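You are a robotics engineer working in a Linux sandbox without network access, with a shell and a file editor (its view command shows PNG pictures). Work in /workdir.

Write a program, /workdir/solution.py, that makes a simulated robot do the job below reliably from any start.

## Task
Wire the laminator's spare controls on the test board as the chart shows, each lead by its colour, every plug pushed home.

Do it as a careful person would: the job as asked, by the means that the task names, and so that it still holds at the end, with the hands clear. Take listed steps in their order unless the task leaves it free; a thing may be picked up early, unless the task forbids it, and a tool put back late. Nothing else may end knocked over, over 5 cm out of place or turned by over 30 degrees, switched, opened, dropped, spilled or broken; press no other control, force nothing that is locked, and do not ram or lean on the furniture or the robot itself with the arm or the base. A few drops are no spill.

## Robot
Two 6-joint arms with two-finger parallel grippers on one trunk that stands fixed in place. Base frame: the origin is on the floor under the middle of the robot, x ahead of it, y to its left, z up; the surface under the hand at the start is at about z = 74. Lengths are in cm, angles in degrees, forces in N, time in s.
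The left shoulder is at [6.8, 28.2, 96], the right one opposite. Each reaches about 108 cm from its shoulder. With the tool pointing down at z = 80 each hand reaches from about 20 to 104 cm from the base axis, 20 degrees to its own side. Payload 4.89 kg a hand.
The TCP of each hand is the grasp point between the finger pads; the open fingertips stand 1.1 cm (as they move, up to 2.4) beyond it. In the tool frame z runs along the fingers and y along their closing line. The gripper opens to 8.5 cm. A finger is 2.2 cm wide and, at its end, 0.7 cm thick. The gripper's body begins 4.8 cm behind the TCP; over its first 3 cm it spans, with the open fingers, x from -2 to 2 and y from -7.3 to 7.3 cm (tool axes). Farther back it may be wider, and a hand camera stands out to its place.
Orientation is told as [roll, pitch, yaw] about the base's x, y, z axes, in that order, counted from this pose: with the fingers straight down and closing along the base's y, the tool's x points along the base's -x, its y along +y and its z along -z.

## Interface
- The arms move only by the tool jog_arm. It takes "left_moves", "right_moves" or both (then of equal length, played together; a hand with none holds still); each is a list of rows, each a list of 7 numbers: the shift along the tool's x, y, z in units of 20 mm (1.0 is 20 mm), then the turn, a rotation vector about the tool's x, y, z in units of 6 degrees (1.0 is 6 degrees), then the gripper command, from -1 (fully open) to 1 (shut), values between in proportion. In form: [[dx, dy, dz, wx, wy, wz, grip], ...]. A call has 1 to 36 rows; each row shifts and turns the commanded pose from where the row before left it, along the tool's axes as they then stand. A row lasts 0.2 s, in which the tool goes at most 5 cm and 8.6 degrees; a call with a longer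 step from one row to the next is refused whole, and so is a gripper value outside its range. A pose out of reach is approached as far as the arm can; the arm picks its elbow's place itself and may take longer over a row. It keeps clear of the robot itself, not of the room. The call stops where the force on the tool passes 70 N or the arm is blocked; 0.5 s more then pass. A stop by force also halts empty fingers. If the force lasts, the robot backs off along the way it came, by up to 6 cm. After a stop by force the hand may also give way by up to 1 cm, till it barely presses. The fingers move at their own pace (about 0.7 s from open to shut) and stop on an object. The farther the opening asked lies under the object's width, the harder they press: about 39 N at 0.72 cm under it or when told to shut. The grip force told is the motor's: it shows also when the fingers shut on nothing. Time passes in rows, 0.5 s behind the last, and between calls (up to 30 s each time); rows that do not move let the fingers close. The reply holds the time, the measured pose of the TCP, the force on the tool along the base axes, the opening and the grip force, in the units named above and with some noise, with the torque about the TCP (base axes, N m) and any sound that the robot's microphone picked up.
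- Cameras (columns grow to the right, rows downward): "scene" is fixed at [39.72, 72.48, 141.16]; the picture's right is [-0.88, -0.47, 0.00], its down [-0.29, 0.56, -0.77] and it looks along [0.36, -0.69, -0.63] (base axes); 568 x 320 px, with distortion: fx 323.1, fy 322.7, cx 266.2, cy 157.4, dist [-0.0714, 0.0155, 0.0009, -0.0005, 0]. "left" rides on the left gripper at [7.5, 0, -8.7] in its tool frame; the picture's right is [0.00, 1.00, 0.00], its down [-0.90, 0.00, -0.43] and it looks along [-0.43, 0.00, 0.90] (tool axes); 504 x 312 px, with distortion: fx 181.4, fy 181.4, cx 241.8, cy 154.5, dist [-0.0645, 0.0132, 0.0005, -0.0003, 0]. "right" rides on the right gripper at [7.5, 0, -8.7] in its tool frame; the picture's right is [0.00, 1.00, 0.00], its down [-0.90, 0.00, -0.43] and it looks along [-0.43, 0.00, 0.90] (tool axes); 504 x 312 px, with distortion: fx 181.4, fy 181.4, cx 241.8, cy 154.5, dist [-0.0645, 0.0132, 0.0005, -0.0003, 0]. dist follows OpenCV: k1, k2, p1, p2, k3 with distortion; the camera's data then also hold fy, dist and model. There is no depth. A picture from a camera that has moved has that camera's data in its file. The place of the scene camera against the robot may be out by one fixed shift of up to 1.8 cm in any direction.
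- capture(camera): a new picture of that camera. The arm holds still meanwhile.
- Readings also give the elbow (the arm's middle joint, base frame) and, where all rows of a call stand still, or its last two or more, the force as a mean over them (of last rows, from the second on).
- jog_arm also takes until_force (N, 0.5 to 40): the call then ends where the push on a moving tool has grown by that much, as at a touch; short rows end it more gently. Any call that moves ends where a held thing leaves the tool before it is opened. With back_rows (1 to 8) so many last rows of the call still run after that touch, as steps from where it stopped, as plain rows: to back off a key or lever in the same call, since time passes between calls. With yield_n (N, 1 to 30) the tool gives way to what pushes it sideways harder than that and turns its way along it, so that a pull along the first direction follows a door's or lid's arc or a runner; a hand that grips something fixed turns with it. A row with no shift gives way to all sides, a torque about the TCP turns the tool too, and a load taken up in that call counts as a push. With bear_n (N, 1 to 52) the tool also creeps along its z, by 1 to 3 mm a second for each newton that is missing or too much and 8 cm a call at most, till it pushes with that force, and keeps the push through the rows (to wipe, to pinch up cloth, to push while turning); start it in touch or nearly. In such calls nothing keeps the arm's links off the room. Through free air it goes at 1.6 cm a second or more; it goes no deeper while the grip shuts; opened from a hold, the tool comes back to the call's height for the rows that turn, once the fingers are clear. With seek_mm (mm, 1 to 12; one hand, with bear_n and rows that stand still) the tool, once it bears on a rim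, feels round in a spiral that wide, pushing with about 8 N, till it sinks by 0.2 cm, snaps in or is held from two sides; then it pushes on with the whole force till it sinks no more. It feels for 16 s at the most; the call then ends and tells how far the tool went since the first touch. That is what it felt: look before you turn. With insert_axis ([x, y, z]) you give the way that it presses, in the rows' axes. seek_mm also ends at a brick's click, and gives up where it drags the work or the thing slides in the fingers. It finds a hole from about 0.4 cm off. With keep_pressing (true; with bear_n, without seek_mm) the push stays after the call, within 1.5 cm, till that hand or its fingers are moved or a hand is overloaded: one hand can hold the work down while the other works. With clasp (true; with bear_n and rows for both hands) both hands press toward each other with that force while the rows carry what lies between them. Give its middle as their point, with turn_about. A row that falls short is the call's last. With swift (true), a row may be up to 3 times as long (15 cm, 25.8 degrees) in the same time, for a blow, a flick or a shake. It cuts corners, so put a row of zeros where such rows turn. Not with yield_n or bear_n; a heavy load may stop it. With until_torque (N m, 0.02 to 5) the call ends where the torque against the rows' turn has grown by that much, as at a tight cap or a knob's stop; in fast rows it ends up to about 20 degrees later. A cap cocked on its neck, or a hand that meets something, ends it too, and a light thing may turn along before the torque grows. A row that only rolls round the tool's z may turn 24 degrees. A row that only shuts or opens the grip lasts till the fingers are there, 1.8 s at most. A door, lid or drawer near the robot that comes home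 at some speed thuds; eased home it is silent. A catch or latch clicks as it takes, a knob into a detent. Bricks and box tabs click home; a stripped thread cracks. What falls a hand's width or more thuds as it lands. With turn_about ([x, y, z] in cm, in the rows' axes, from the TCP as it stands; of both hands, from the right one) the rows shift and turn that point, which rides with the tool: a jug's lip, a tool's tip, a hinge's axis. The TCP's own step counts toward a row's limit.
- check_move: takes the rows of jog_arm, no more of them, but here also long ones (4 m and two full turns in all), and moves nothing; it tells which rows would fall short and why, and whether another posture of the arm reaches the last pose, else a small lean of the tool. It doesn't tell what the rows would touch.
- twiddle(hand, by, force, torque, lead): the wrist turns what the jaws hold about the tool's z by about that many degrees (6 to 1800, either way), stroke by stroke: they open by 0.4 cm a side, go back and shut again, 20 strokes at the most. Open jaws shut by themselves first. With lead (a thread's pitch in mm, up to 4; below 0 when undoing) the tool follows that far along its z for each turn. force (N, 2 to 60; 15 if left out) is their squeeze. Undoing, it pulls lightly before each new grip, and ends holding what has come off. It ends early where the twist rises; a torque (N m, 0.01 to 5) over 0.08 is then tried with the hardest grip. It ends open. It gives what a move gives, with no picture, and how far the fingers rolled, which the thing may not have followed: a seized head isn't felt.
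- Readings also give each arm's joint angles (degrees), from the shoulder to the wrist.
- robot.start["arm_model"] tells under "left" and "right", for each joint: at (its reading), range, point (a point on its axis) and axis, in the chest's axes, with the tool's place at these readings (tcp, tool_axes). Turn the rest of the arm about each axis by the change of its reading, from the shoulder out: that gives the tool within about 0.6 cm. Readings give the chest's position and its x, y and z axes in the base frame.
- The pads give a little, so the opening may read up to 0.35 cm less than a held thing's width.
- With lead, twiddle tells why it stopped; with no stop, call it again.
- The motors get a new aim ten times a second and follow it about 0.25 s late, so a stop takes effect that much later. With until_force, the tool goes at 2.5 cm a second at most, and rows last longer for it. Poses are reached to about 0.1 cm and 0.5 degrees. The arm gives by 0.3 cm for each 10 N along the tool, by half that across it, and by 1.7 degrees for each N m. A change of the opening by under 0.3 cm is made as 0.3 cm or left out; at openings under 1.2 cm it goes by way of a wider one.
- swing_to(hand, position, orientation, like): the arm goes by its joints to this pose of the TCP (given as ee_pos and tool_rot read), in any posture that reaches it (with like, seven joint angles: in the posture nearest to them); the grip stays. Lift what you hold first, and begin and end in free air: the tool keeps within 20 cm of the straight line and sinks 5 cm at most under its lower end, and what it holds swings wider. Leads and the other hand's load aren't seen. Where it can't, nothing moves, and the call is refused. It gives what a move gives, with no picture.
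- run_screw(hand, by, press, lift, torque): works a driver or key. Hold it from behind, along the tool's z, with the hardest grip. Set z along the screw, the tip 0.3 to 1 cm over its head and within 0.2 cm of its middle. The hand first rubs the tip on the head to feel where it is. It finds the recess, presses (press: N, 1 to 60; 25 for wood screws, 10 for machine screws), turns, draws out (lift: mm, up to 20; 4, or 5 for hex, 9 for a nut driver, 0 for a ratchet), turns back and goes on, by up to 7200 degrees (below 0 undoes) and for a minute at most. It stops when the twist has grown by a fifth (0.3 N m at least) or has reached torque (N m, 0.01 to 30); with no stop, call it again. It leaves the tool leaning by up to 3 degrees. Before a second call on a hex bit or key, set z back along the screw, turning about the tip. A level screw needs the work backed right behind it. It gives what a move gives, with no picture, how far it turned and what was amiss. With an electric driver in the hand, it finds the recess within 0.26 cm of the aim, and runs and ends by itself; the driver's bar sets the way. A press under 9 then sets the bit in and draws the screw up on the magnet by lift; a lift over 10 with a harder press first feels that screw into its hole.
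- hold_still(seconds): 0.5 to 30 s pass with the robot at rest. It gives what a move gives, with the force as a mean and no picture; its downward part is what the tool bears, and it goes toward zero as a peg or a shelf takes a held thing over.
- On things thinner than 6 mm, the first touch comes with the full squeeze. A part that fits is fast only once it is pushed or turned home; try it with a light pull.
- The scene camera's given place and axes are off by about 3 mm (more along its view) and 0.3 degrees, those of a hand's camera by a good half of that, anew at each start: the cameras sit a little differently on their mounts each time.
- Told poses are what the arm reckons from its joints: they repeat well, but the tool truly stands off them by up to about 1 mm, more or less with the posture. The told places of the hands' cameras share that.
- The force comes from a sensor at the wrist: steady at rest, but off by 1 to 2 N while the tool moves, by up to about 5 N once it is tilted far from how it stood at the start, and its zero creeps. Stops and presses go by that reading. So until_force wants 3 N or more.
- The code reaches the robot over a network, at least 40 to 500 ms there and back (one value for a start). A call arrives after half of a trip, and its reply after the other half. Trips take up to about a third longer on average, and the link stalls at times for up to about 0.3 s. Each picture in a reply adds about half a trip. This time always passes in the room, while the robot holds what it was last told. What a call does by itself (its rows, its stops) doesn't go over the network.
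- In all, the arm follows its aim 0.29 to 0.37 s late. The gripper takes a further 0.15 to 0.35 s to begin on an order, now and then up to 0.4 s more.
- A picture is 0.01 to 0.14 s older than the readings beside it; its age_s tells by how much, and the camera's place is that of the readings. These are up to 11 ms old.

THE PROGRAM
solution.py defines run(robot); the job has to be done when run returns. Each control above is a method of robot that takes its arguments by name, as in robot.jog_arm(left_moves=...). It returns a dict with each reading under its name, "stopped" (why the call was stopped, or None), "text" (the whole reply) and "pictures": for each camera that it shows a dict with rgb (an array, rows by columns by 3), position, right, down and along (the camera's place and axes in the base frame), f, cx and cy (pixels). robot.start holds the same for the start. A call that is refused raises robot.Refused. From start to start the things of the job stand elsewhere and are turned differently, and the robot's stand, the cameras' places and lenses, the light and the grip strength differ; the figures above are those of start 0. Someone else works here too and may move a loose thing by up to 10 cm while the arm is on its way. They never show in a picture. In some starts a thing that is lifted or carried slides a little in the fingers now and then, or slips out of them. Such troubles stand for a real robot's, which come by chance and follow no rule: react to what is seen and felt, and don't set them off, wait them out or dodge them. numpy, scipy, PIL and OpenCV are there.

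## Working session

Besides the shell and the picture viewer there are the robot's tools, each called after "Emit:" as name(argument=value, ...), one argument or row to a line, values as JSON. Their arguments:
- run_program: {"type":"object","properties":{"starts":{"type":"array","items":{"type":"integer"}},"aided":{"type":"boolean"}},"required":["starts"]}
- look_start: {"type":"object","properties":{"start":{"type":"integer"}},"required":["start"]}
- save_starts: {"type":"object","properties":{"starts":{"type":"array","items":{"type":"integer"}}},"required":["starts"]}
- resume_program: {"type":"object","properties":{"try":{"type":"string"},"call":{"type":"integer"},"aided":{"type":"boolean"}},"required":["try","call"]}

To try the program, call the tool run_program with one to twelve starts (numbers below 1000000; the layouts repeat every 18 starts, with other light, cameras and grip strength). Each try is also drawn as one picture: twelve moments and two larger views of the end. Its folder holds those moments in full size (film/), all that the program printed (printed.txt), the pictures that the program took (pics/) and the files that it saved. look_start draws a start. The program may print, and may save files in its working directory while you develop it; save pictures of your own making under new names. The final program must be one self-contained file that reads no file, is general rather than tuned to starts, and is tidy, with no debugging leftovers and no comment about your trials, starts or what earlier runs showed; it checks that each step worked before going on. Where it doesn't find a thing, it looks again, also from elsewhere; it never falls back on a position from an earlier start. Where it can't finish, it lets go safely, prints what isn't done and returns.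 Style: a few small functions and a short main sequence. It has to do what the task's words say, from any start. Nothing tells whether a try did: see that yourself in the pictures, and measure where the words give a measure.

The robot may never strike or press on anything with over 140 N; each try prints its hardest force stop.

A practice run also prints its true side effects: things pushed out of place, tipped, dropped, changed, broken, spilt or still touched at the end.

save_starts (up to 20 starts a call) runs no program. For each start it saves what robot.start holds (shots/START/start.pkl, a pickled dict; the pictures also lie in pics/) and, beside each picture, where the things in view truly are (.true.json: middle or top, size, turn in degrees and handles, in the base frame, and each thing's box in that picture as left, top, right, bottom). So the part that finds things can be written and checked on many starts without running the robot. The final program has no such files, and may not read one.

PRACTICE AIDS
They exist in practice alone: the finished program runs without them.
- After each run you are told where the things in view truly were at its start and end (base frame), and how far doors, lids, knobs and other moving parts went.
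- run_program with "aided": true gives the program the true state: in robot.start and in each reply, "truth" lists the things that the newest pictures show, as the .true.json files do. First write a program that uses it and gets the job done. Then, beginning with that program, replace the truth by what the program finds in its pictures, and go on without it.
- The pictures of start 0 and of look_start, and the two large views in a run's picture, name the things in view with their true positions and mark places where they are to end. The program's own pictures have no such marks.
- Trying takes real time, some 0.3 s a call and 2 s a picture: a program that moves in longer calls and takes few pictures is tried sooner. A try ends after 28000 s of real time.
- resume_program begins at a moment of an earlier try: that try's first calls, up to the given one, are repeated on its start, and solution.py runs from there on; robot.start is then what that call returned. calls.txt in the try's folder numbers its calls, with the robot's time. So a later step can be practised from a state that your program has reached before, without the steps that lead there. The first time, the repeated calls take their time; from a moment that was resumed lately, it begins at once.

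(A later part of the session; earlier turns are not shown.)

View /workdir/tmp/a.png

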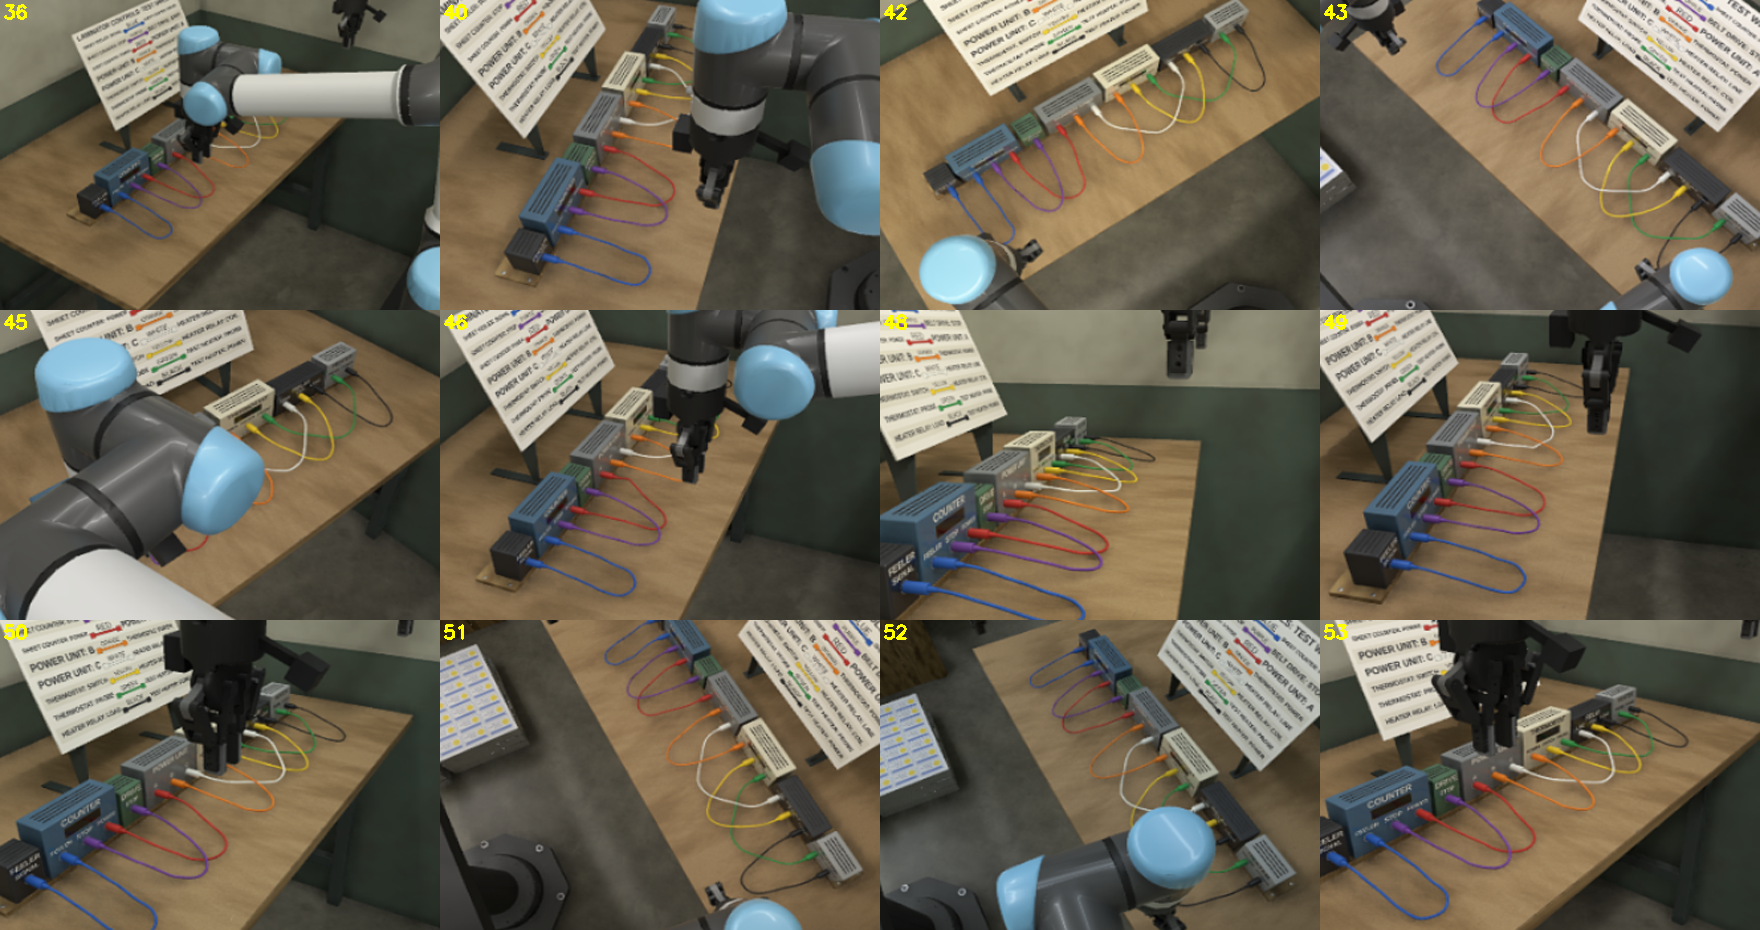

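```bash
cd /workdir && cat core.py
```

```text
"""Wires the laminator's test board as its chart shows.

Lengths are in cm, angles in degrees, forces in N, all in the base frame.
"""
from collections import namedtuple

import cv2
import numpy as np
from scipy.ndimage import distance_transform_edt, map_coordinates
from scipy.optimize import least_squares, minimize
from scipy.spatial.transform import Rotation

# The chart: the two sockets that each lead joins.
CHART = {'purple': ('counter stop', 'drive stop'),
         'blue': ('feeler signal', 'counter feeler'),
         'orange': ('power unit B', 'thermostat power'),
         'red': ('counter power', 'power unit A'),
         'yellow': ('thermostat switch', 'relay coil'),
         'white': ('power unit C', 'relay line'),
         'black': ('relay load', 'heater power'),
         'green': ('thermostat probe', 'heater probe')}
# The board's modules and their sockets, from left to right.
MODULES = {'feeler': ['signal'], 'counter': ['feeler', 'stop', 'power'], 'drive': ['stop'],
           'power unit': ['A', 'B', 'C'], 'thermostat': ['power', 'switch', 'probe'],
           'relay': ['line', 'coil', 'load'], 'heater': ['probe', 'power']}
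ROW = [(number, f'{module} {name}') for number, module in enumerate(MODULES) for name in MODULES[module]]
# How far each socket lies to the left of the board's middle.
SOCKETS = {name: 40.8 - 4.8 * index - 1.6 * number for index, (number, name) in enumerate(ROW)}
# The leads are wired from right to left, so that no finished loop comes to lie over a loose plug.
ORDER = sorted(CHART, key=lambda colour: max(SOCKETS[end] for end in CHART[colour]))
# The length of each lead's pins.
PINS = {colour: 1.4 if colour in ('blue', 'purple', 'yellow', 'green') else 0.9 for colour in CHART}
# Hue, its tolerance and the saturation of the coloured leads, relative to the table's colour.
HUES = {'blue': (104, 12, 0.34), 'purple': (80, 13, 0.24), 'red': (-20, 25, 0.19),
        'orange': (-61, 16, 0.20), 'yellow': (-93, 17, 0.20), 'green': (177, 30, 0.18)}

TABLE = 74.0
SOCKET_Z = TABLE + 4.0
RADIUS, HALF = 0.7, 1.3     # a plug's body: its radius and half its length
LYING = TABLE + RADIUS      # the height of a lying plug's axis
TILT = 12.0                 # the hand leans back by this much, to stay clear of the modules
OPEN, NARROW = 2.3, 1.3     # the fingers' opening around a plug and around a cord
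SPACING = 7.0               # between the two plugs of a lead that is laid down
SURE, LIKELY = 0.125, 0.2   # misfits up to which something is taken for a plug
WALL = 43.2                 # the arm nears the wall once its wrist is this far right of the board's middle
UP = np.array([0.0, 0.0, 1.0])

# What is seen of a lead. Plugs and pieces are poses: (x, y, z, yaw, pitch).
Lead = namedtuple('Lead', 'colour views plugs pieces')


def ramp(value, zero, one):
    return np.clip((value - zero) / (one - zero), 0, 1)


def heading(yaw, pitch=0.0):
    yaw, pitch = np.radians([yaw, pitch])
    return np.array([np.cos(yaw) * np.cos(pitch), np.sin(yaw) * np.cos(pitch), np.sin(pitch)])


def hand_axes(tilt=0.0, yaw=0.0, roll=0.0):
    """The tool's axes, as columns, with the fingers tilted from straight down toward the heading yaw."""
    return Rotation.from_euler('xyz', [roll, -tilt, yaw], degrees=True).as_matrix() @ np.diag([-1.0, 1.0, -1.0])


def socket_at(board, name):
    """The middle of a socket on the board = (x, y, yaw)."""
    return np.array([board[0], board[1], SOCKET_Z]) + SOCKETS[name] * heading(board[2] + 90)


def mounted(picture, mount):
    """The camera's place and axes (as rows), corrected by how it sits on its mount (shift, turn)."""
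    axes = np.array([picture['right'], picture['down'], picture['along']], float)
    return picture['position'] + mount[:3] @ axes, Rotation.from_rotvec(mount[3:], degrees=True).as_matrix() @ axes


# ---------------------------------------------------------------- seeing

class View:
    """A hand camera's picture, split into how much of each pixel each lead covers."""

    def __init__(self, picture, mount, face):
        self.picture = picture
        self.eye, self.axes = mounted(picture, mount)
        self.lens = np.array([[picture['f'], 0, picture['cx']], [0, picture['fy'], picture['cy']], [0, 0, 1]])
        rgb = np.float32(picture['rgb']) + 1
        self.grey = rgb.mean(2)
        row, col = np.float32(np.indices(self.grey.shape))
        past_fingers = row < picture['cy'] + 10 + 0.75 * np.maximum(0, abs(col - picture['cx']) - 37)
        self.unhidden = np.float32(past_fingers)
        flat = cv2.undistortPoints(np.dstack([col, row]).reshape(-1, 1, 2), self.lens, np.array(picture['dist'], float))
        rays = np.dstack([flat.reshape(*row.shape, 2), np.ones_like(row)]) @ self.axes
        ground_x = self.eye[0] + rays[..., 0] * (TABLE - self.eye[2]) / np.minimum(rays[..., 2], -1e-3)
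        self.split(rgb, past_fingers & (ground_x < face - 0.3))

    def split(self, rgb, region):
        """Sets seen (where the table is the background), cover (for each lead) and any (for all of them)."""
        wood = region & (rgb[..., 0] > 1.25 * rgb[..., 2])
        ratio = rgb / np.median(rgb[wood if wood.any() else ~wood], axis=0)
        r, g, b = np.moveaxis(ratio / ratio.sum(2, keepdims=True), 2, 0)
        tint, light = (r - g) / 2 ** 0.5 + 1j * (2 * b - r - g) / 6 ** 0.5, ratio.mean(2)
        bare = cv2.erode(np.float32(wood & (abs(tint) < 0.04) & (light > 0.55) & (light < 1.5)), np.ones((3, 3)))
        self.seen = np.zeros_like(bare)
        if bare.any():
            self.seen = cv2.fillConvexPoly(self.seen, cv2.convexHull(cv2.findNonZero(bare)), 1) * region
        shade = (cv2.GaussianBlur(bare * light, (0, 0), 12) + 1e-3) / (cv2.GaussianBlur(bare, (0, 0), 12) + 1e-3)
        light, warmth = light / shade, (ratio[..., 0] - 0.63 * ratio[..., 2]) / 0.37 / shade
        cover = {}
        for colour, (hue, spread, full) in HUES.items():
            off = abs(np.angle(tint * np.exp(-1j * np.radians(hue)), deg=True))
            cover[colour] = ramp(abs(tint), 0.2 * full, 0.8 * full) * ramp(off, spread + 3, spread - 3)
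        cover['blue'] *= ramp(abs(tint), 0.12, 0.17)
        fringe = cv2.dilate(np.max(list(cover.values()), axis=0), np.ones((3, 3)))
        colourless = ramp(abs(tint - (-0.03 + 0.08j)), 0.11, 0.07) * (1 - fringe)
        cover['white'] = colourless * ramp(light, 1.1, 1.5)
        cover['black'] = colourless * ramp(light, 1.0, 0.85) * ramp(warmth, 0.55, 0.15)
        self.cover = {colour: np.float32(cover[colour] * self.seen) for colour in cover}
        self.any = np.max(list(self.cover.values()), axis=0)

    def sample(self, points, *layers):
        """Each layer's values where the points appear in the picture."""
        x, y, z = np.moveaxis((points - self.eye) @ self.axes.T, -1, 0)
        x, y = np.clip([x, y] / np.maximum(z, 0.1), -2, 2)
        k1, k2, p1, p2, k3 = self.picture['dist']
        r2 = x * x + y * y
        gain = 1 + r2 * (k1 + r2 * (k2 + r2 * k3))
        col = self.lens[0, 2] + self.lens[0, 0] * (x * gain + 2 * p1 * x * y + p2 * (r2 + 2 * x * x))
        row = self.lens[1, 2] + self.lens[1, 1] * (y * gain + 2 * p2 * x * y + p1 * (r2 + 2 * y * y))
        return [map_coordinates(layer, [row, col], order=1) for layer in layers]

    def evidence(self, points, colour):
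        """A lead's cover at the points, and how much that counts: another lead may hide it."""
        cover, anything, seen = self.sample(points, self.cover[colour], self.any, self.seen)
        return cover, seen * (1 - 0.8 * (anything - cover))


def ring_match(view, middle, yaw, reach, cell):
    """How much the places of an upright plane within reach (up, sideways) of middle look like a socket."""
    size = round(0.95 / cell)
    rows, cols = (round(extent / cell) + size for extent in reach)
    up, left = np.mgrid[-rows:rows + 1, -cols:cols + 1] * cell
    points = middle + left[..., None] * heading(yaw + 90) + up[..., None] * UP
    grey, unhidden = view.sample(points, view.grey, view.unhidden)
    ring = np.float32(ramp(np.hypot(*np.mgrid[-size:size + 1, -size:size + 1]) * cell, 0.45, 0.8))
    inner = np.s_[size:-size, size:-size]
    return cv2.matchTemplate(grey, ring, cv2.TM_CCOEFF_NORMED) * cv2.erode(unhidden, np.ones_like(ring))[inner], points[inner]


def search_board(views):
    """The board's rough pose: where its row of sockets meets the most rings."""
    def rings(view, x):
        match = ring_match(view, np.array([x, 0, SOCKET_Z]), 0, (0.3, 60), 0.15)[0]
        return cv2.dilate(ramp(match, 0.5, 0.9), np.ones((1, 3))).max(0)
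    xs = np.arange(78, 98, 0.25)
    votes = np.array([sum(rings(view, x) for view in views) for x in xs])
    x, y, yaw = np.meshgrid(xs, np.arange(-15, 15, 0.15), np.radians(np.arange(-10, 10.1, 0.5)))
    score = sum(map_coordinates(votes, [(x - left * np.sin(yaw) - xs[0]) / 0.25, (y + left * np.cos(yaw) + 60) / 0.15], order=1)
                for left in SOCKETS.values())
    best = score.argmax()
    return np.array([x.flat[best], y.flat[best], np.degrees(yaw.flat[best])])


def fit_board(views):
    """The board's pose and the camera's mount that explain the rings seen, or None where too few agree."""
    board, sightings = search_board(views), []
    for view in views:
        for name in SOCKETS:
            match, points = ring_match(view, socket_at(board, name), board[2], (1.1, 1.1), 0.03)
            sight = points.reshape(-1, 3)[match.argmax()] - view.eye
            if match.max() > 0.8 and np.linalg.norm(sight) < 40:
                sightings.append((view.picture, name, view.axes @ sight / np.linalg.norm(sight)))

    def misses(p):
        cameras = [mounted(picture, p[3:]) for picture, _, _ in sightings]
        return np.array([np.cross(socket_at(p, name) - eye, sight @ axes) for (eye, axes), (_, name, sight) in zip(cameras, sightings)])
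    if len(sightings) < 10:
        return None
    p = least_squares(lambda p: np.r_[misses(p).ravel(), p[3:] * [0.3, 0.3, 0.1, 0.3, 0.3, 0.3]],
                      np.r_[board, np.zeros(6)], loss='cauchy', f_scale=0.1).x
    log('board', p, len(sightings), np.median(np.linalg.norm(misses(p), axis=1)))
    return (p[:3], p[3:]) if np.mean(np.linalg.norm(misses(p), axis=1) < 0.2) > 0.75 else None


def outline(along, across, slant=0.0):
    """The silhouette of a plug's body and sleeve; slant rounds the ends as an oblique view does."""
    bulge = slant * np.sqrt(np.maximum(0, RADIUS ** 2 - across ** 2))
    body = np.maximum(abs(across) - RADIUS, (abs(along) - HALF - bulge) / np.hypot(1, slant))
    sleeve = np.maximum(abs(across) - np.interp(along, [-2.6, -2.4, -HALF], [0.2, 0.3, 0.4]), along)
    return ramp(np.minimum(body, sleeve), 0.1, -0.1)


def misfit(pose, views, colour):
    """How much the views differ from a plug at pose = (x, y, z, yaw, pitch); its twin may lie against one side."""
    along, across = np.mgrid[-30:25, -11:12] * 0.1
    axis, missing, spare, total = heading(*pose[3:]), 20.0, 0.0, 20.0
    for view in views:
        sight = (pose[:3] - view.eye) / np.linalg.norm(pose[:3] - view.eye)
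        side = np.cross(axis, sight)
        sine = np.linalg.norm(side)
        cover, weight = view.evidence(pose[:3] + along[..., None] * axis + across[..., None] * side / sine, colour)
        error = cover - outline(along, across, abs(axis @ sight) / sine)
        missing += (weight * np.minimum(error, 0) ** 2).sum()
        spare += weight * np.maximum(error, 0) ** 2
        total += weight.sum()
    lesser, greater = sorted([spare[across < -0.45].sum(), spare[across > 0.45].sum()])
    return (missing + spare.sum() - 0.7 * (greater - lesser)) / total


def fit_plug(pose, views, colour, steps):
    """The plug's pose, near the given one, that best explains the views."""
    def cost(p):
        return misfit(p, views, colour) + 0.002 * (p[2] - LYING) ** 2 + 1e-5 * p[4] ** 2
    simplex = np.vstack([pose, pose + np.diag([0.2, 0.2, 0.3, 5, -6])])
    return minimize(cost, pose, method='Nelder-Mead', options={'initial_simplex': simplex, 'maxfev': steps}).x


def settled(plug):
    """The pose made exact where the plug evidently rests on the table."""
    pitch = 0.0 if -2.5 < plug[4] < 6 else plug[4]
    resting = LYING + HALF * abs(np.sin(np.radians(pitch)))
    return np.array([plug[0], plug[1], resting if plug[2] < resting + 0.3 else plug[2] - 0.1, plug[3], pitch])


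def find_plugs(views, colour, middle, reach, count, cell=0.15):
    """Up to count loose plugs of a lead within reach (x, y) of middle, the surest first, and poses on its other pieces."""
    x, y = np.meshgrid(*[np.arange(m - r, m + r, cell) for m, r in zip(middle, reach)])
    covers, weights = np.swapaxes([v.evidence(np.dstack([x, y, np.full_like(x, LYING)]), colour) for v in views], 0, 1)
    plan = np.float32((covers * weights).sum(0) / (weights.sum(0) + 0.05))
    dy, dx = np.mgrid[-24:25, -24:25] * cell
    yaws, scores, pieces, plugs = np.arange(-180, 180, 10), [], [], []
    for cos, sin, _ in map(heading, yaws):
        along, across = dx * cos + dy * sin, dy * cos - dx * sin
        kernel = np.float32((1.7 * outline(along, across) - 0.7) * (abs(across) < 1.15) * (abs(along + 0.4) < 3))
        scores.append(cv2.filter2D(plan, -1, kernel / kernel[kernel > 0].sum(), borderType=cv2.BORDER_CONSTANT))
    score, turn = np.max(scores, axis=0), np.argmax(scores, axis=0)
    for at in (score.argmax() for _ in range(7) if score.max() > 0.06):
        pieces.append(np.array([x.flat[at], y.flat[at], LYING, yaws[turn.flat[at]], 0]))
        score[np.hypot(x - x.flat[at], y - y.flat[at]) < (1.3 if score.max() > 0.2 else 4)] = 0
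    for pose in sorted((fit_plug(piece, views, colour, 80) for piece in pieces), key=lambda pose: misfit(pose, views, colour)):
        log('  cand', colour, pose, misfit(pose, views, colour))
        on_table = pose[2] < SOCKET_Z - 1 and max(view.sample(pose[None, :3], view.seen)[0] for view in views) > 0.5
        if on_table and misfit(pose, views, colour) < LIKELY and all(np.linalg.norm((pose - other)[:3]) > 1.2 for other in plugs):
            plugs.append(pose)
    return plugs[:count], pieces


def refit(plug, views, colour):
    """The plug's pose from closer views, tried both ways round; None if they do not show it."""
    poses = [fit_plug(plug * [1, 1, 1, 1, way] + [0, 0, 0, 90 - 90 * way, 0], views, colour, steps) for way, steps in ((1, 250), (-1, 80))]
    pose = min(poses, key=lambda pose: misfit(pose, views, colour))
    return pose if misfit(pose, views, colour) < SURE else None


def occupied(views, points, colours):
    """How surely a lead of one of these colours is at each point: all views that see the point must show it."""
    samples = np.array([view.sample(points, view.seen, *[view.cover[colour] for colour in colours]) for view in views])
    seen, covers = samples[:, :1], samples[:, 1:]
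    return ramp((covers + 1 - seen).min(0).max(0), 0.3, 0.7) * (seen.sum((0, 1)) > 1.5)


def crowding(views, pose, colour, opening):
< truncated lines 263-355 >
...ers(self, width):
        self.grip = 1 - 2 * width / 8.5
        self.jog([np.zeros(6)])

    def holds_plug(self):
        return 1.2 < self.width < 1.55

    def reaches(self, x, y, yaw=0.0):
        """Whether the arm is long enough for this place on the table and its wrist turns far enough."""
        away = x - 6.8 + 1j * (y - 28.2 * self.outward)
        return (abs(away) < 84.5) & (abs(yaw - np.angle(away, deg=True)) < 165)

    def past_wall(self, pos, axes):
        """How much too near the wall this pose would bring the arm."""
        return 0.0 if self.board is None else max(0.0, self.board[1] - WALL - (pos[1] - 24.2 * axes[1, 2]))

    def look(self, pos, axes):
        self.move(np.add(pos, [0, self.past_wall(pos, axes), 0]), axes)
        picture = self.robot.capture(camera=self.side)['pictures'][self.side]
        note(self, picture)
        return View(picture, self.mount, np.inf if self.board is None else self.board[0])

    def park(self):
        self.move(np.array([self.pos[0], self.pos[1], max(self.pos[2], TABLE + 20)]))
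        self.move(np.array([60, 36 * self.outward, TABLE + 30]), hand_axes())


def find_board(arm):
    """Looks at the arm's half of the board from several sides; the turned wrist also shows how the camera sits."""
    views = []
    for back in (0, 4, -3):
        for x, y, z, tilt, yaw in ((80, 30, 16, 25, -35), (82, 20, 17, 0, 0), (80, 14, 16, 30, 0), (80, -4, 16, 25, 35)):
            views.append(arm.look([x - back, (y - back) * arm.outward, TABLE + z], hand_axes(tilt, yaw * arm.outward)))
        found = fit_board(views)
        if found:
            arm.board, arm.mount = found
            return True
    return False


def survey(arm, y, back=0.0):
    """Three views of the table in front of the board, around y."""
    y, side = max(y, arm.board[1] - WALL + 10), 1 if arm.pos[1] > y else -1
    return [arm.look([arm.board[0] - x - back, y + side * dy, TABLE + 17.5 + back / 2], hand_axes())
            for x, dy in ((11, 10), (6, 0), (11, -10))]


def look_closely(arm, pose):
    """Three views of a plug or cord from above, with the hand turned as for the grasp."""
    ahead, left, axes = heading(pose[3]), heading(pose[3] + 90), hand_axes(TILT, pose[3])
    above = np.array([pose[0], pose[1], TABLE + 11.5])
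    spots = [above + forth * ahead + aside * left for forth, aside in ((-1, 6.5), (-1, -6.5), (2.5, 0))]
    return [arm.look([min(x, arm.board[0] - 3.5), y, z], axes) for x, y, z in spots]


def hindrance(arm, views, pose, colour, opening, blocked=()):
    """What speaks against closing the fingers at this pose; up to about 1 it can be tried."""
    yaw = (pose[3] + 180) % 360 - 180
    front = pose[0] + max(6.0 * abs(heading(yaw)[1]), -11 * heading(yaw)[0]) + 0.5
    barred = front > arm.board[0] or not arm.reaches(*pose[:2], yaw) or arm.past_wall(pose, hand_axes(TILT, yaw)) > 0
    tried = sum(np.linalg.norm((pose - other)[:2]) < 1.2 for other in blocked)
    return crowding(views, pose, colour, opening) + 20 * barred + 1.5 * tried + 0.001 * abs(yaw)


def descend(arm, target, axes):
    """Brings the open fingers down to the target; False where they meet something well above it."""
    arm.move(np.array([*(target - 1.5 * axes[:, 2] / -axes[2, 2])[:2], TABLE + 10]), axes)
    arm.move(target - 1.5 * axes[:, 2], axes, step=0.5, until_force=4) and arm.move(target, axes, step=0.25, until_force=4)
    log('  down', arm.pos - target)
    return np.linalg.norm(arm.pos - target) < 0.4


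def let_go(arm):
    arm.fingers(OPEN)
    arm.move(arm.pos - 4.5 * arm.axes[:, 2], step=1.5)
    arm.move(np.array([arm.pos[0], arm.pos[1], TABLE + 13]))


def grasp(arm, plug, colour):
    """Takes a plug by its body; gives the body's middle in the hand and the hand's tilt that levels it, or None."""
    views = look_closely(arm, plug)
    plug = refit(plug, views, colour)
    log('  plug', *(['none'] if plug is None else [plug, misfit(plug, views, colour), hindrance(arm, views, settled(plug), colour, OPEN)]))
    if plug is None or hindrance(arm, views, settled(plug), colour, OPEN) > 1.5:
        return None
    plug = settled(plug)
    tilt = np.clip(TILT + plug[4], 0, 30)
    axes = hand_axes(tilt, plug[3])
    if descend(arm, plug[:3] - 0.35 * heading(*plug[3:]) - 2.05 * axes[:, 2], axes):
        arm.fingers(0)
        log('  shut', arm.width)
        if arm.holds_plug():
            return (plug[:3] - arm.pos) @ arm.axes * [1, 0, 1], tilt - plug[4]
    log('  FAILED grasp')
    let_go(arm)


def pinch(arm, pose, ahead):
    """Takes a cord that lies on the table; gives the same as grasp for a plug that far ahead on it, or None."""
    arm.fingers(NARROW)
    if descend(arm, np.array([pose[0], pose[1], TABLE + 2.5]), hand_axes(0, pose[3])):
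        arm.fingers(0.1)
        log('  pinch', arm.width, np.array(arm.reply[arm.side + '_force']))
        if 0.15 < arm.width < 0.45:
            return np.array([-ahead, 0, TABLE + 2.5 - LYING]), 0.0
    log('  FAILED pinch')
    let_go(arm)


def carry(arm, pos, axes, pull, twin=0):
    """Backs the pin out from under any cord and takes the plug above pos; False where the cord holds it back.

    With twin the whole lead is lifted off the table, and its other plug comes down on that side.
    """
    way = [(arm.pos + 0.5 * UP + 1.8 * arm.axes[:, 0] * [1, 1, 0], arm.axes)]
    way.append(([*way[0][0][:2], TABLE + 9 + 11 * abs(twin)], arm.axes))
    if twin:
        landing = pos[:2] + twin * (SPACING - 4) * axes[:2, 1]
        own_y = arm.pos[1] + arm.past_wall(arm.pos, hand_axes())
        way += [([arm.board[0] - 9, y, TABLE + 46], hand_axes(45)) for y in (own_y, landing[1])]
        way.append(([*landing, TABLE + 24], axes))
    way.append(([*pos[:2], TABLE + 9], axes))
    return all(arm.move(np.array(spot), turn, step=1, until_force=pull) and arm.width > 0.15 for spot, turn in way)


def insert(arm, touching, axes, pin):
    """Feels for the socket around where the pin should touch it and pushes the plug home; True once it snaps in."""
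    inward, left, face = heading(arm.board[2]), heading(arm.board[2] + 90), -0.08
    probes = [(0, 0), (0, 1), (0, -1), (0, 0), (0, 2), (0, -2), (1, 0.5), (-1, 0.5), (1, -0.5), (-1, -0.5), (0, 3), (0, -3)]
    if not arm.move(touching - 0.9 * inward, axes, step=0.5, until_force=8):
        return False
    for aside, up in probes:
        aim = touching + 0.28 * (aside * left + up * UP)
        arm.move(aim + (face - 0.4) * inward, axes)
        arm.move(aim + pin * inward, axes, step=0.2, until_force=10)
        log('  probe', aside, up, arm.pos - touching, arm.snapped)
        depth = (arm.pos - touching) @ inward
        face = min(face, depth)
        for force in (28, 40):
            if depth > face + 0.2 and not arm.snapped and arm.holds_plug():
                arm.move(arm.pos + 2.2 * inward, axes, step=0.12, until_force=force)
                log('  push', force, arm.pos - touching, arm.snapped, arm.width)
        if arm.snapped:
            return True
        slid = (arm.pos - touching) @ inward > pin or not arm.holds_plug()
        arm.move(arm.pos - ((arm.pos - aim) @ inward - face + 0.6) * inward, step=1)
        if slid:
            break
    return False


def put_down(arm, place, held, tilt, twin=0):
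    """Lays the held plug on the table, at place or as near to it as its cord allows."""
    axes = hand_axes(tilt, place[3])
    target = place[:3] - axes @ held
    if arm.width > 0.15:
        carry(arm, target, axes, 9, twin)
    if arm.width > 0.15:
        arm.move(np.array([min(arm.pos[0], arm.board[0] - 7), arm.pos[1], target[2] + 1]), axes, step=0.5, until_force=7)
        arm.move(np.array([*arm.pos[:2], target[2]]), step=0.25, until_force=4)
        log('  laid', arm.pos - target)
    let_go(arm)


# ---------------------------------------------------------------- the job

def find_lead(arm, colour, y, count):
    """Looks for a lead's count loose plugs around y, and from elsewhere while it is sure of none."""
    looks = []
    for aside, back in ((0, 0), (0, 8), (20, 4), (-20, 4)):
        views = survey(arm, y + aside, back)
        lead = Lead(colour, views, *find_plugs(views, colour, (arm.board[0] - 16, y + aside), (16, 40), count))
        looks.append((misfit(lead.plugs[0], views, colour) if lead.plugs else 9 - len(lead.pieces), lead))
        if looks[-1][0] < SURE:
            break
    return min(looks, key=lambda look: look[0])[1]


def choose_hold(arm, lead, wish, blocked):
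    """The best place to take a lead: its pose, how far behind a plug it is (None if too far) and that plug's twin side.

    A plug's body is best, and most of all one with its twin on the side wish, if that is given.
    """
    colour, views, plugs, pieces = lead

    def pinching(pose):
        there = occupied(views, pose[:3] - np.outer([0.5, 0.3, 0.1], UP), [colour]).max()
        return 2 * (hindrance(arm, views, pose, colour, NARROW, blocked) + 1 - there)
    options = []
    for plug in plugs:
        cord = trace_cord(views, plug, colour)
        twin, costs = twin_side(cord, plugs), [pinching(pose) for pose in cord[4:10]]
        body = hindrance(arm, views, plug, colour, OPEN, blocked) + 20 * (misfit(plug, views, colour) > SURE) + (twin == -wish)
        options.append((body + 0.05 * np.minimum(costs, 1).sum(), plug, 0, twin))
        options += [(0.8 + 0.1 * back + cost, cord[back], back, twin) for back, cost in enumerate(costs, 4)]
        log('  crowd', body, twin, len(cord))
    if min([option[0] for option in options] + [20]) > 4:
        for pose in (pose for start in plugs + pieces for pose in trace_cord(views, start, colour)[4:-1]):
            pose[3] = (pose[3] + 90) % 180 - 90
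            options.append((3.5 + 0.1 * np.linalg.norm((pose - (plugs + pieces)[0])[:2]) + pinching(pose), pose, None, 0))
    cost, *hold = min(options, key=lambda option: option[0], default=[20])
    log('  hold', cost, *hold)
    return hold if cost < 20 else None


def pick_up(arm, lead, wish, blocked):
    """Takes a lead at or near a plug and gives (held, tilt, twin side), or draws a piece of its cord into the open."""
    hold = choose_hold(arm, lead, wish, blocked)
    if not hold:
        return None
    pose, back, twin = hold
    blocked.append(pose)
    grip = grasp(arm, pose, lead.colour) if back == 0 else pinch(arm, pose, back or 0)
    if grip and back is None:
        away = (pose - (lead.plugs + lead.pieces)[0])[:2]
        x, y = pose[:2] + 5 * away / np.linalg.norm(away)
        put_down(arm, np.array([np.clip(x, arm.board[0] - 20, arm.board[0] - 9), y, *pose[2:]]), *grip)
    elif grip:
        return *grip, twin


def make_room(arm, colour):
    """Lays the lead that is wired next after this one aside, out of the stretch which this one will span."""
    limit = max(socket_at(arm.board, end)[1] for end in CHART[colour]) + 2
    follower, blocked = ORDER[ORDER.index(colour) + 1], []
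    for _ in range(4):
        log('aside', follower, arm.reply['clock'])
        lead = find_lead(arm, follower, limit + 3, 2)
        if all(plug[1] > limit for plug in lead.plugs):
            return
        taken = pick_up(arm, lead, 0, blocked)
        if taken:
            own = find_plugs(lead.views, colour, (arm.board[0] - 16, limit), (16, 15), 2)[0]
            start = max([limit + 5] + [plug[1] for plug in own])
            put_down(arm, free_place(arm, lead, np.arange(start, limit + 26, 0.5), taken[2]), *taken)


def plug_in(arm, colour, socket, held, tilt, pull):
    """Takes the held plug to a socket and pushes it home; True once it has snapped in."""
    axes, inward = hand_axes(tilt, arm.board[2]), heading(arm.board[2])
    touching = socket_at(arm.board, socket) - (HALF + PINS[colour]) * inward - axes @ held
    return carry(arm, touching - 1.5 * inward, axes, pull) and arm.holds_plug() and insert(arm, touching, axes, PINS[colour])


def wire(arm, colour, seated):
    """Plugs in both ends of a lead, looking anew before each step; a plug that lies badly is first laid elsewhere."""
    sockets = {socket: socket_at(arm.board, socket)[1] for socket in CHART[colour]}
    y, pull, blocked = max(sockets.values()) + 3, 7, []
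    for _ in range(10):
        free = [socket for socket in sockets if socket not in seated]
        if not free:
            return
        log(colour, free, arm.reply['clock'])
        lead = find_lead(arm, colour, y, len(free))
        if not lead.pieces:
            return
        y = np.mean([pose[1] for pose in lead.plugs or lead.pieces])
        socket = max(free, key=lambda socket: abs(sockets[socket] - y))
        toward = np.sign(sum(sockets.values()) - 2 * sockets[socket])
        taken = pick_up(arm, lead, toward * (len(free) - 1), blocked)
        if not taken:
            continue
        held, tilt, twin = *taken[:2], taken[2] * (len(free) - 1)
        if arm.holds_plug() and twin != -toward:
            if plug_in(arm, colour, socket, held, tilt, pull):
                seated.add(socket)
                let_go(arm)
                continue
            log('  FAILED', socket)
            pull = min(pull + 3, 13)
        if twin:
            middles = np.mean(list(sockets.values())) + np.arange(0, 22, 0.5)
        else:
            middles = sum(sockets.values()) - sockets[socket] - toward * np.arange(7, 20, 0.5)
        put_down(arm, free_place(arm, lead, middles, twin), held, tilt, twin)


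def check(arm, seated):
    """Looks down on the arm's sockets and forgets those in which no plug of the right colour is seen."""
    for colour in arm.colours:
        for socket in seated.intersection(CHART[colour]):
            place = socket_at(arm.board, socket)
            view = arm.look(place + [1, 0, 14], hand_axes())
            gaps = np.arange(-0.5, 1.5, 0.1)
            misfits = [misfit(np.r_[place - (HALF + gap) * heading(arm.board[2]), arm.board[2], 0], [view], colour) for gap in gaps]
            log('check', socket, gaps[np.argmin(misfits)], min(misfits))
            if min(misfits) > 0.25:
                seated.discard(socket)


def run(robot):
    arms, seated = [Arm(robot, 'left'), Arm(robot, 'right')], set()
    for arm in arms:
        arm.park()
    for arm in arms:
        if find_board(arm):
            for colour in reversed(arm.colours):
                if colour != ORDER[-1]:
                    make_room(arm, colour)
        arm.park()
    for again in range(3):
        for arm in reversed(arms):
            todo = [colour for colour in arm.colours if not seated.issuperset(CHART[colour])]
            if todo and arm.board is not None:
                for colour in todo:
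                    if colour != ORDER[-1] and not again:
                        make_room(arm, colour)
                    wire(arm, colour, seated)
                check(arm, seated)
                arm.park()
    for colour, ends in CHART.items():
        for end in set(ends) - seated:
            print(f'Not done: no {colour} plug in {end}.')
```

```bash
cd /workdir && cat dev.py && cat tmp/ed.py && cat tmp/odd.sh && ls tmp && ls
```

```text
import pickle
LOG, PICS, CAP = [], [], 2600
def log(*a):
    LOG.append(' '.join(np.array2string(np.asarray(x, float), precision=2, suppress_small=True, max_line_width=300) if isinstance(x, np.ndarray) or (isinstance(x, tuple) and not isinstance(x[0], str)) else f'{x:.3f}' if isinstance(x, (float, np.floating)) else str(x) for x in a))
def note(arm, picture):
    if arm.reply['clock'] > CAP: raise TimeoutError
    LOG.append(f'    pic {len(PICS)}')
    PICS.append((arm.side, {**picture, 'rgb': None}, arm.mount, arm.board))
_run = run
def run(robot):
    try:
        _run(robot)
    except TimeoutError:
        print('CAP')
    finally:
        open('log.txt', 'w').write('\n'.join(LOG) + '\n')
        pickle.dump(PICS, open('pics.pkl', 'wb'))
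        print('fails', sum('FAILED' in l for l in LOG), 'probes', sum(l.startswith('  probe') for l in LOG), 'grasps', sum(l.startswith('  shut') for l in LOG), 'pulls', sum(l.startswith('  pull ') for l in LOG))
s=open('/workdir/core.py').read()
def cut(a,b):
    i=s.index(a); j=s.index(b,i); return s[i:j]
def swap(old,new):
    global s
    assert s.count(old)==1,(s.count(old),old[:60]); s=s.replace(old,new)
def done():
    open('/workdir/core.py','w').write(s); open('/workdir/solution.py','w').write(s+open('/workdir/dev.py').read()); compile(s,'core','exec')
#!/bin/bash
# only the unusual steps of the given runs
python /workdir/tmp/brief.py "$@" | grep -v -E '^\w+ t[0-9]+ #[0-9]+ c\[[^]]*\] \([^)]*\) h0\.[0-9]( s)? w1\.[0-9]+( s)? P1\([^)]*\)( push28!)?$' | grep -v -E '^A-\w+ t[0-9]+ #[0-9]+( c\[[^]]*\] \([^)]*\) h0\.[0-9]( s)? w1\.[0-9]+ to\([^)]*\)( s)? laid)?$' | grep -v '^$'
a.png
b.png
brief.py
col.py
col2.py
core_v1.py
core_v2.py
core_v3.py
core_v4.py
core_v5.py
ed.py
ends.py
exp1.py
exp2.py
hands.png
lay.py
mont.py
odd.sh
off.py
plan.py
reach.py
rl.py
s0.png
scenes0.png
scenes1.png
story.py
t1.py
t10.py
t2.py
t3.py
t4.py
t5.py
t6.py
t7.py
t8.py
t9.py
xs.py
base.py
cam.py
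core.py
dev.py
pics
runs
see.py
shots
solution.py
start0
tmp
```

```bash
cd /workdir && sed -n 255,362p core.py
```

```text
    """How surely a lead of one of these colours is at each point: all views that see the point must show it."""
    samples = np.array([view.sample(points, view.seen, *[view.cover[colour] for colour in colours]) for view in views])
    seen, covers = samples[:, :1], samples[:, 1:]
    return ramp((covers + 1 - seen).min(0).max(0), 0.3, 0.7) * (seen.sum((0, 1)) > 1.5)


def crowding(views, pose, colour, opening):
    """How much lies where the fingers would come down around a pose: cm2 higher up, and a share of those on the table."""
    along, across, up = np.mgrid[-17:15:2, -21:22, -5:42:2] * 0.1
    points = (pose[:3] + (along - 0.15 * up)[..., None] * heading(pose[3])
              + across[..., None] * heading(pose[3] + 90) + up[..., None] * UP)
    own = occupied(views, points, [colour]) * ((abs(across) > opening / 2 - 0.05) | (up > 2.8))
    there = np.maximum(own, occupied(views, points, [other for other in CHART if other != colour])) * (abs(across) < opening / 2 + 1)
    return 0.02 * there[..., 4:].max(2).sum() + 0.005 * there[..., 0].sum()


def trace_cord(views, plug, colour):
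    """Poses 1 cm apart from the plug along its cord, as far as that lies on the table; each heads toward the plug."""
    poses = [np.r_[plug[:2] - back * heading(plug[3])[:2], LYING, plug[3], 0] for back in range(4)]
    turns, reach = np.arange(-36, 37, 3), np.arange(0.5, 2.6, 0.25)
    for _ in range(18):
        ways = np.array([heading(poses[-1][3] + turn) for turn in turns])
        points = poses[-1][:3] - 0.4 * UP - ways[:, None] * reach[:, None]
        covers, weights = np.swapaxes([view.evidence(points, colour) for view in views], 0, 1)
        score = (covers * weights).sum((0, 2)) / (weights.sum((0, 2)) + 1) - 0.003 * abs(turns)
        if score.max() < 0.25:
            break
        poses.append(poses[-1] + np.r_[-ways[score.argmax()], turns[score.argmax()], 0])
    return poses


def twin_side(cord, plugs):
    """On which side of a plug the lead bends back to its other plug: 1 for its left, -1 for its right."""
    aside = sum((plug[:3] - cord[0][:3]) @ heading(cord[0][3] + 90) for plug in plugs)
    return 1 if np.clip(aside / 3, -1, 1) > (cord[-1][3] - cord[0][3]) / 60 else -1


def free_place(arm, lead, middles, twin):
    """The pose with the most room for a plug, and for the other one on the side twin; middles are the y to choose from.

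    The plugs need bare table; the cord has to keep off the leads that are wired before it.
    """
    cell, corner = 0.3, np.array([arm.board[0] - 38, min(middles) - 20])
    points = np.dstack([*(np.mgrid[:124, :200] * cell + corner[:, None, None]), np.full((124, 200), LYING - 0.3)])
    seen, *covers = np.sum([view.sample(points, view.seen, *[view.cover[other] for other in ORDER]) for view in lead.views], axis=0)
    lying, rank = np.array(covers) > 0.2 * seen + 0.05, ORDER.index(lead.colour)
    earlier, later = lying[:rank].any(0), lying[rank + 1:].any(0)
    x, y, yaw = np.meshgrid(arm.board[0] - np.arange(8, 15.1, 0.5), middles, np.radians(np.arange(-30, 31, 10)))

    def spot(forth, aside):
        return np.array([x + forth * np.cos(yaw) - aside * np.sin(yaw), y + forth * np.sin(yaw) + aside * np.cos(yaw)])

    def room(taken, forths, enough):
        distance = np.minimum(distance_transform_edt(~taken) * cell, enough)
        return np.min([map_coordinates(distance, ((spot(forth, side * SPACING / 2).T - corner) / cell).T, order=1, mode='nearest')
                       for forth in forths for side in (-twin, twin)], axis=0)
    score = (room(earlier | later | (seen < 0.9), range(-2, 3), 3.5) + room(earlier, range(-16, 3), 3) * (0.2 + 0.8 * abs(twin))
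             + 0.2 * room(later, range(-16, -2), 2) - 0.6 * abs(yaw) - 0.06 * abs(x - arm.board[0] + 10) - 0.03 * abs(y - middles[0])
             - 9 * ~arm.reaches(x + 2, y + SPACING / 2 * abs(twin) * -arm.outward))
    best = np.unravel_index(score.argmax(), score.shape)
    place = np.r_[spot(0, -twin * SPACING / 2)[:, *best], LYING, np.degrees(yaw[best]), 0]
    log('  place', place[0], place[1], place[3], score[best])
    return place


# ---------------------------------------------------------------- moving

class Arm:
    """One arm with its camera, and the board as this arm sees it."""

    def __init__(self, robot, side):
        self.robot, self.side, self.outward = robot, side, 1 if side == 'left' else -1
        self.colours = [colour for colour in ORDER if sum(SOCKETS[end] for end in CHART[colour]) * self.outward > 0]
        self.grip = 1 - 2 * OPEN / 8.5
        self.board, self.mount = None, np.zeros(6)
        self.read(robot.start)

    def read(self, reply):
        self.reply = reply
        roll, pitch, yaw = reply[self.side + '_tool_rot']
        self.pos, self.axes = np.array(reply[self.side + '_ee_pos'], float), hand_axes(-pitch, yaw, roll)
        self.width = reply[self.side + '_grip_width']
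        self.snapped = 'snap' in reply.get('text', '')

    def jog(self, rows, **options):
        reply = self.robot.jog_arm(**{self.side + '_moves': [[*map(float, row), self.grip] for row in rows]}, **options)
        self.read(reply)
        if reply['stopped']:
            log('    stop', reply['stopped'], self.pos, self.width)
        return not reply['stopped']

    def move(self, pos, axes=None, step=4.0, **options):
        """Goes straight to a pose, step cm a row; False if something stopped the hand."""
        shift = pos - self.pos
        turn = Rotation.from_matrix(self.axes.T @ (self.axes if axes is None else axes)).as_rotvec(degrees=True)
        count = int(np.clip(np.ceil(max(np.linalg.norm(shift) / step, np.linalg.norm(turn) / 7)), 1, 36))
        on_the_way = [self.axes @ Rotation.from_rotvec(turn * row / count, degrees=True).as_matrix() for row in range(count)]
        return self.jog([[*(shift @ now / count / 2), *(turn / count / 6)] for now in on_the_way], **options)

    def fingers(self, width):
        self.grip = 1 - 2 * width / 8.5
        self.jog([np.zeros(6)])

    def holds_plug(self):
        return 1.2 < self.width < 1.55

    def reaches(self, x, y, yaw=0.0):
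        """Whether the arm is long enough for this place on the table and its wrist turns far enough."""
```

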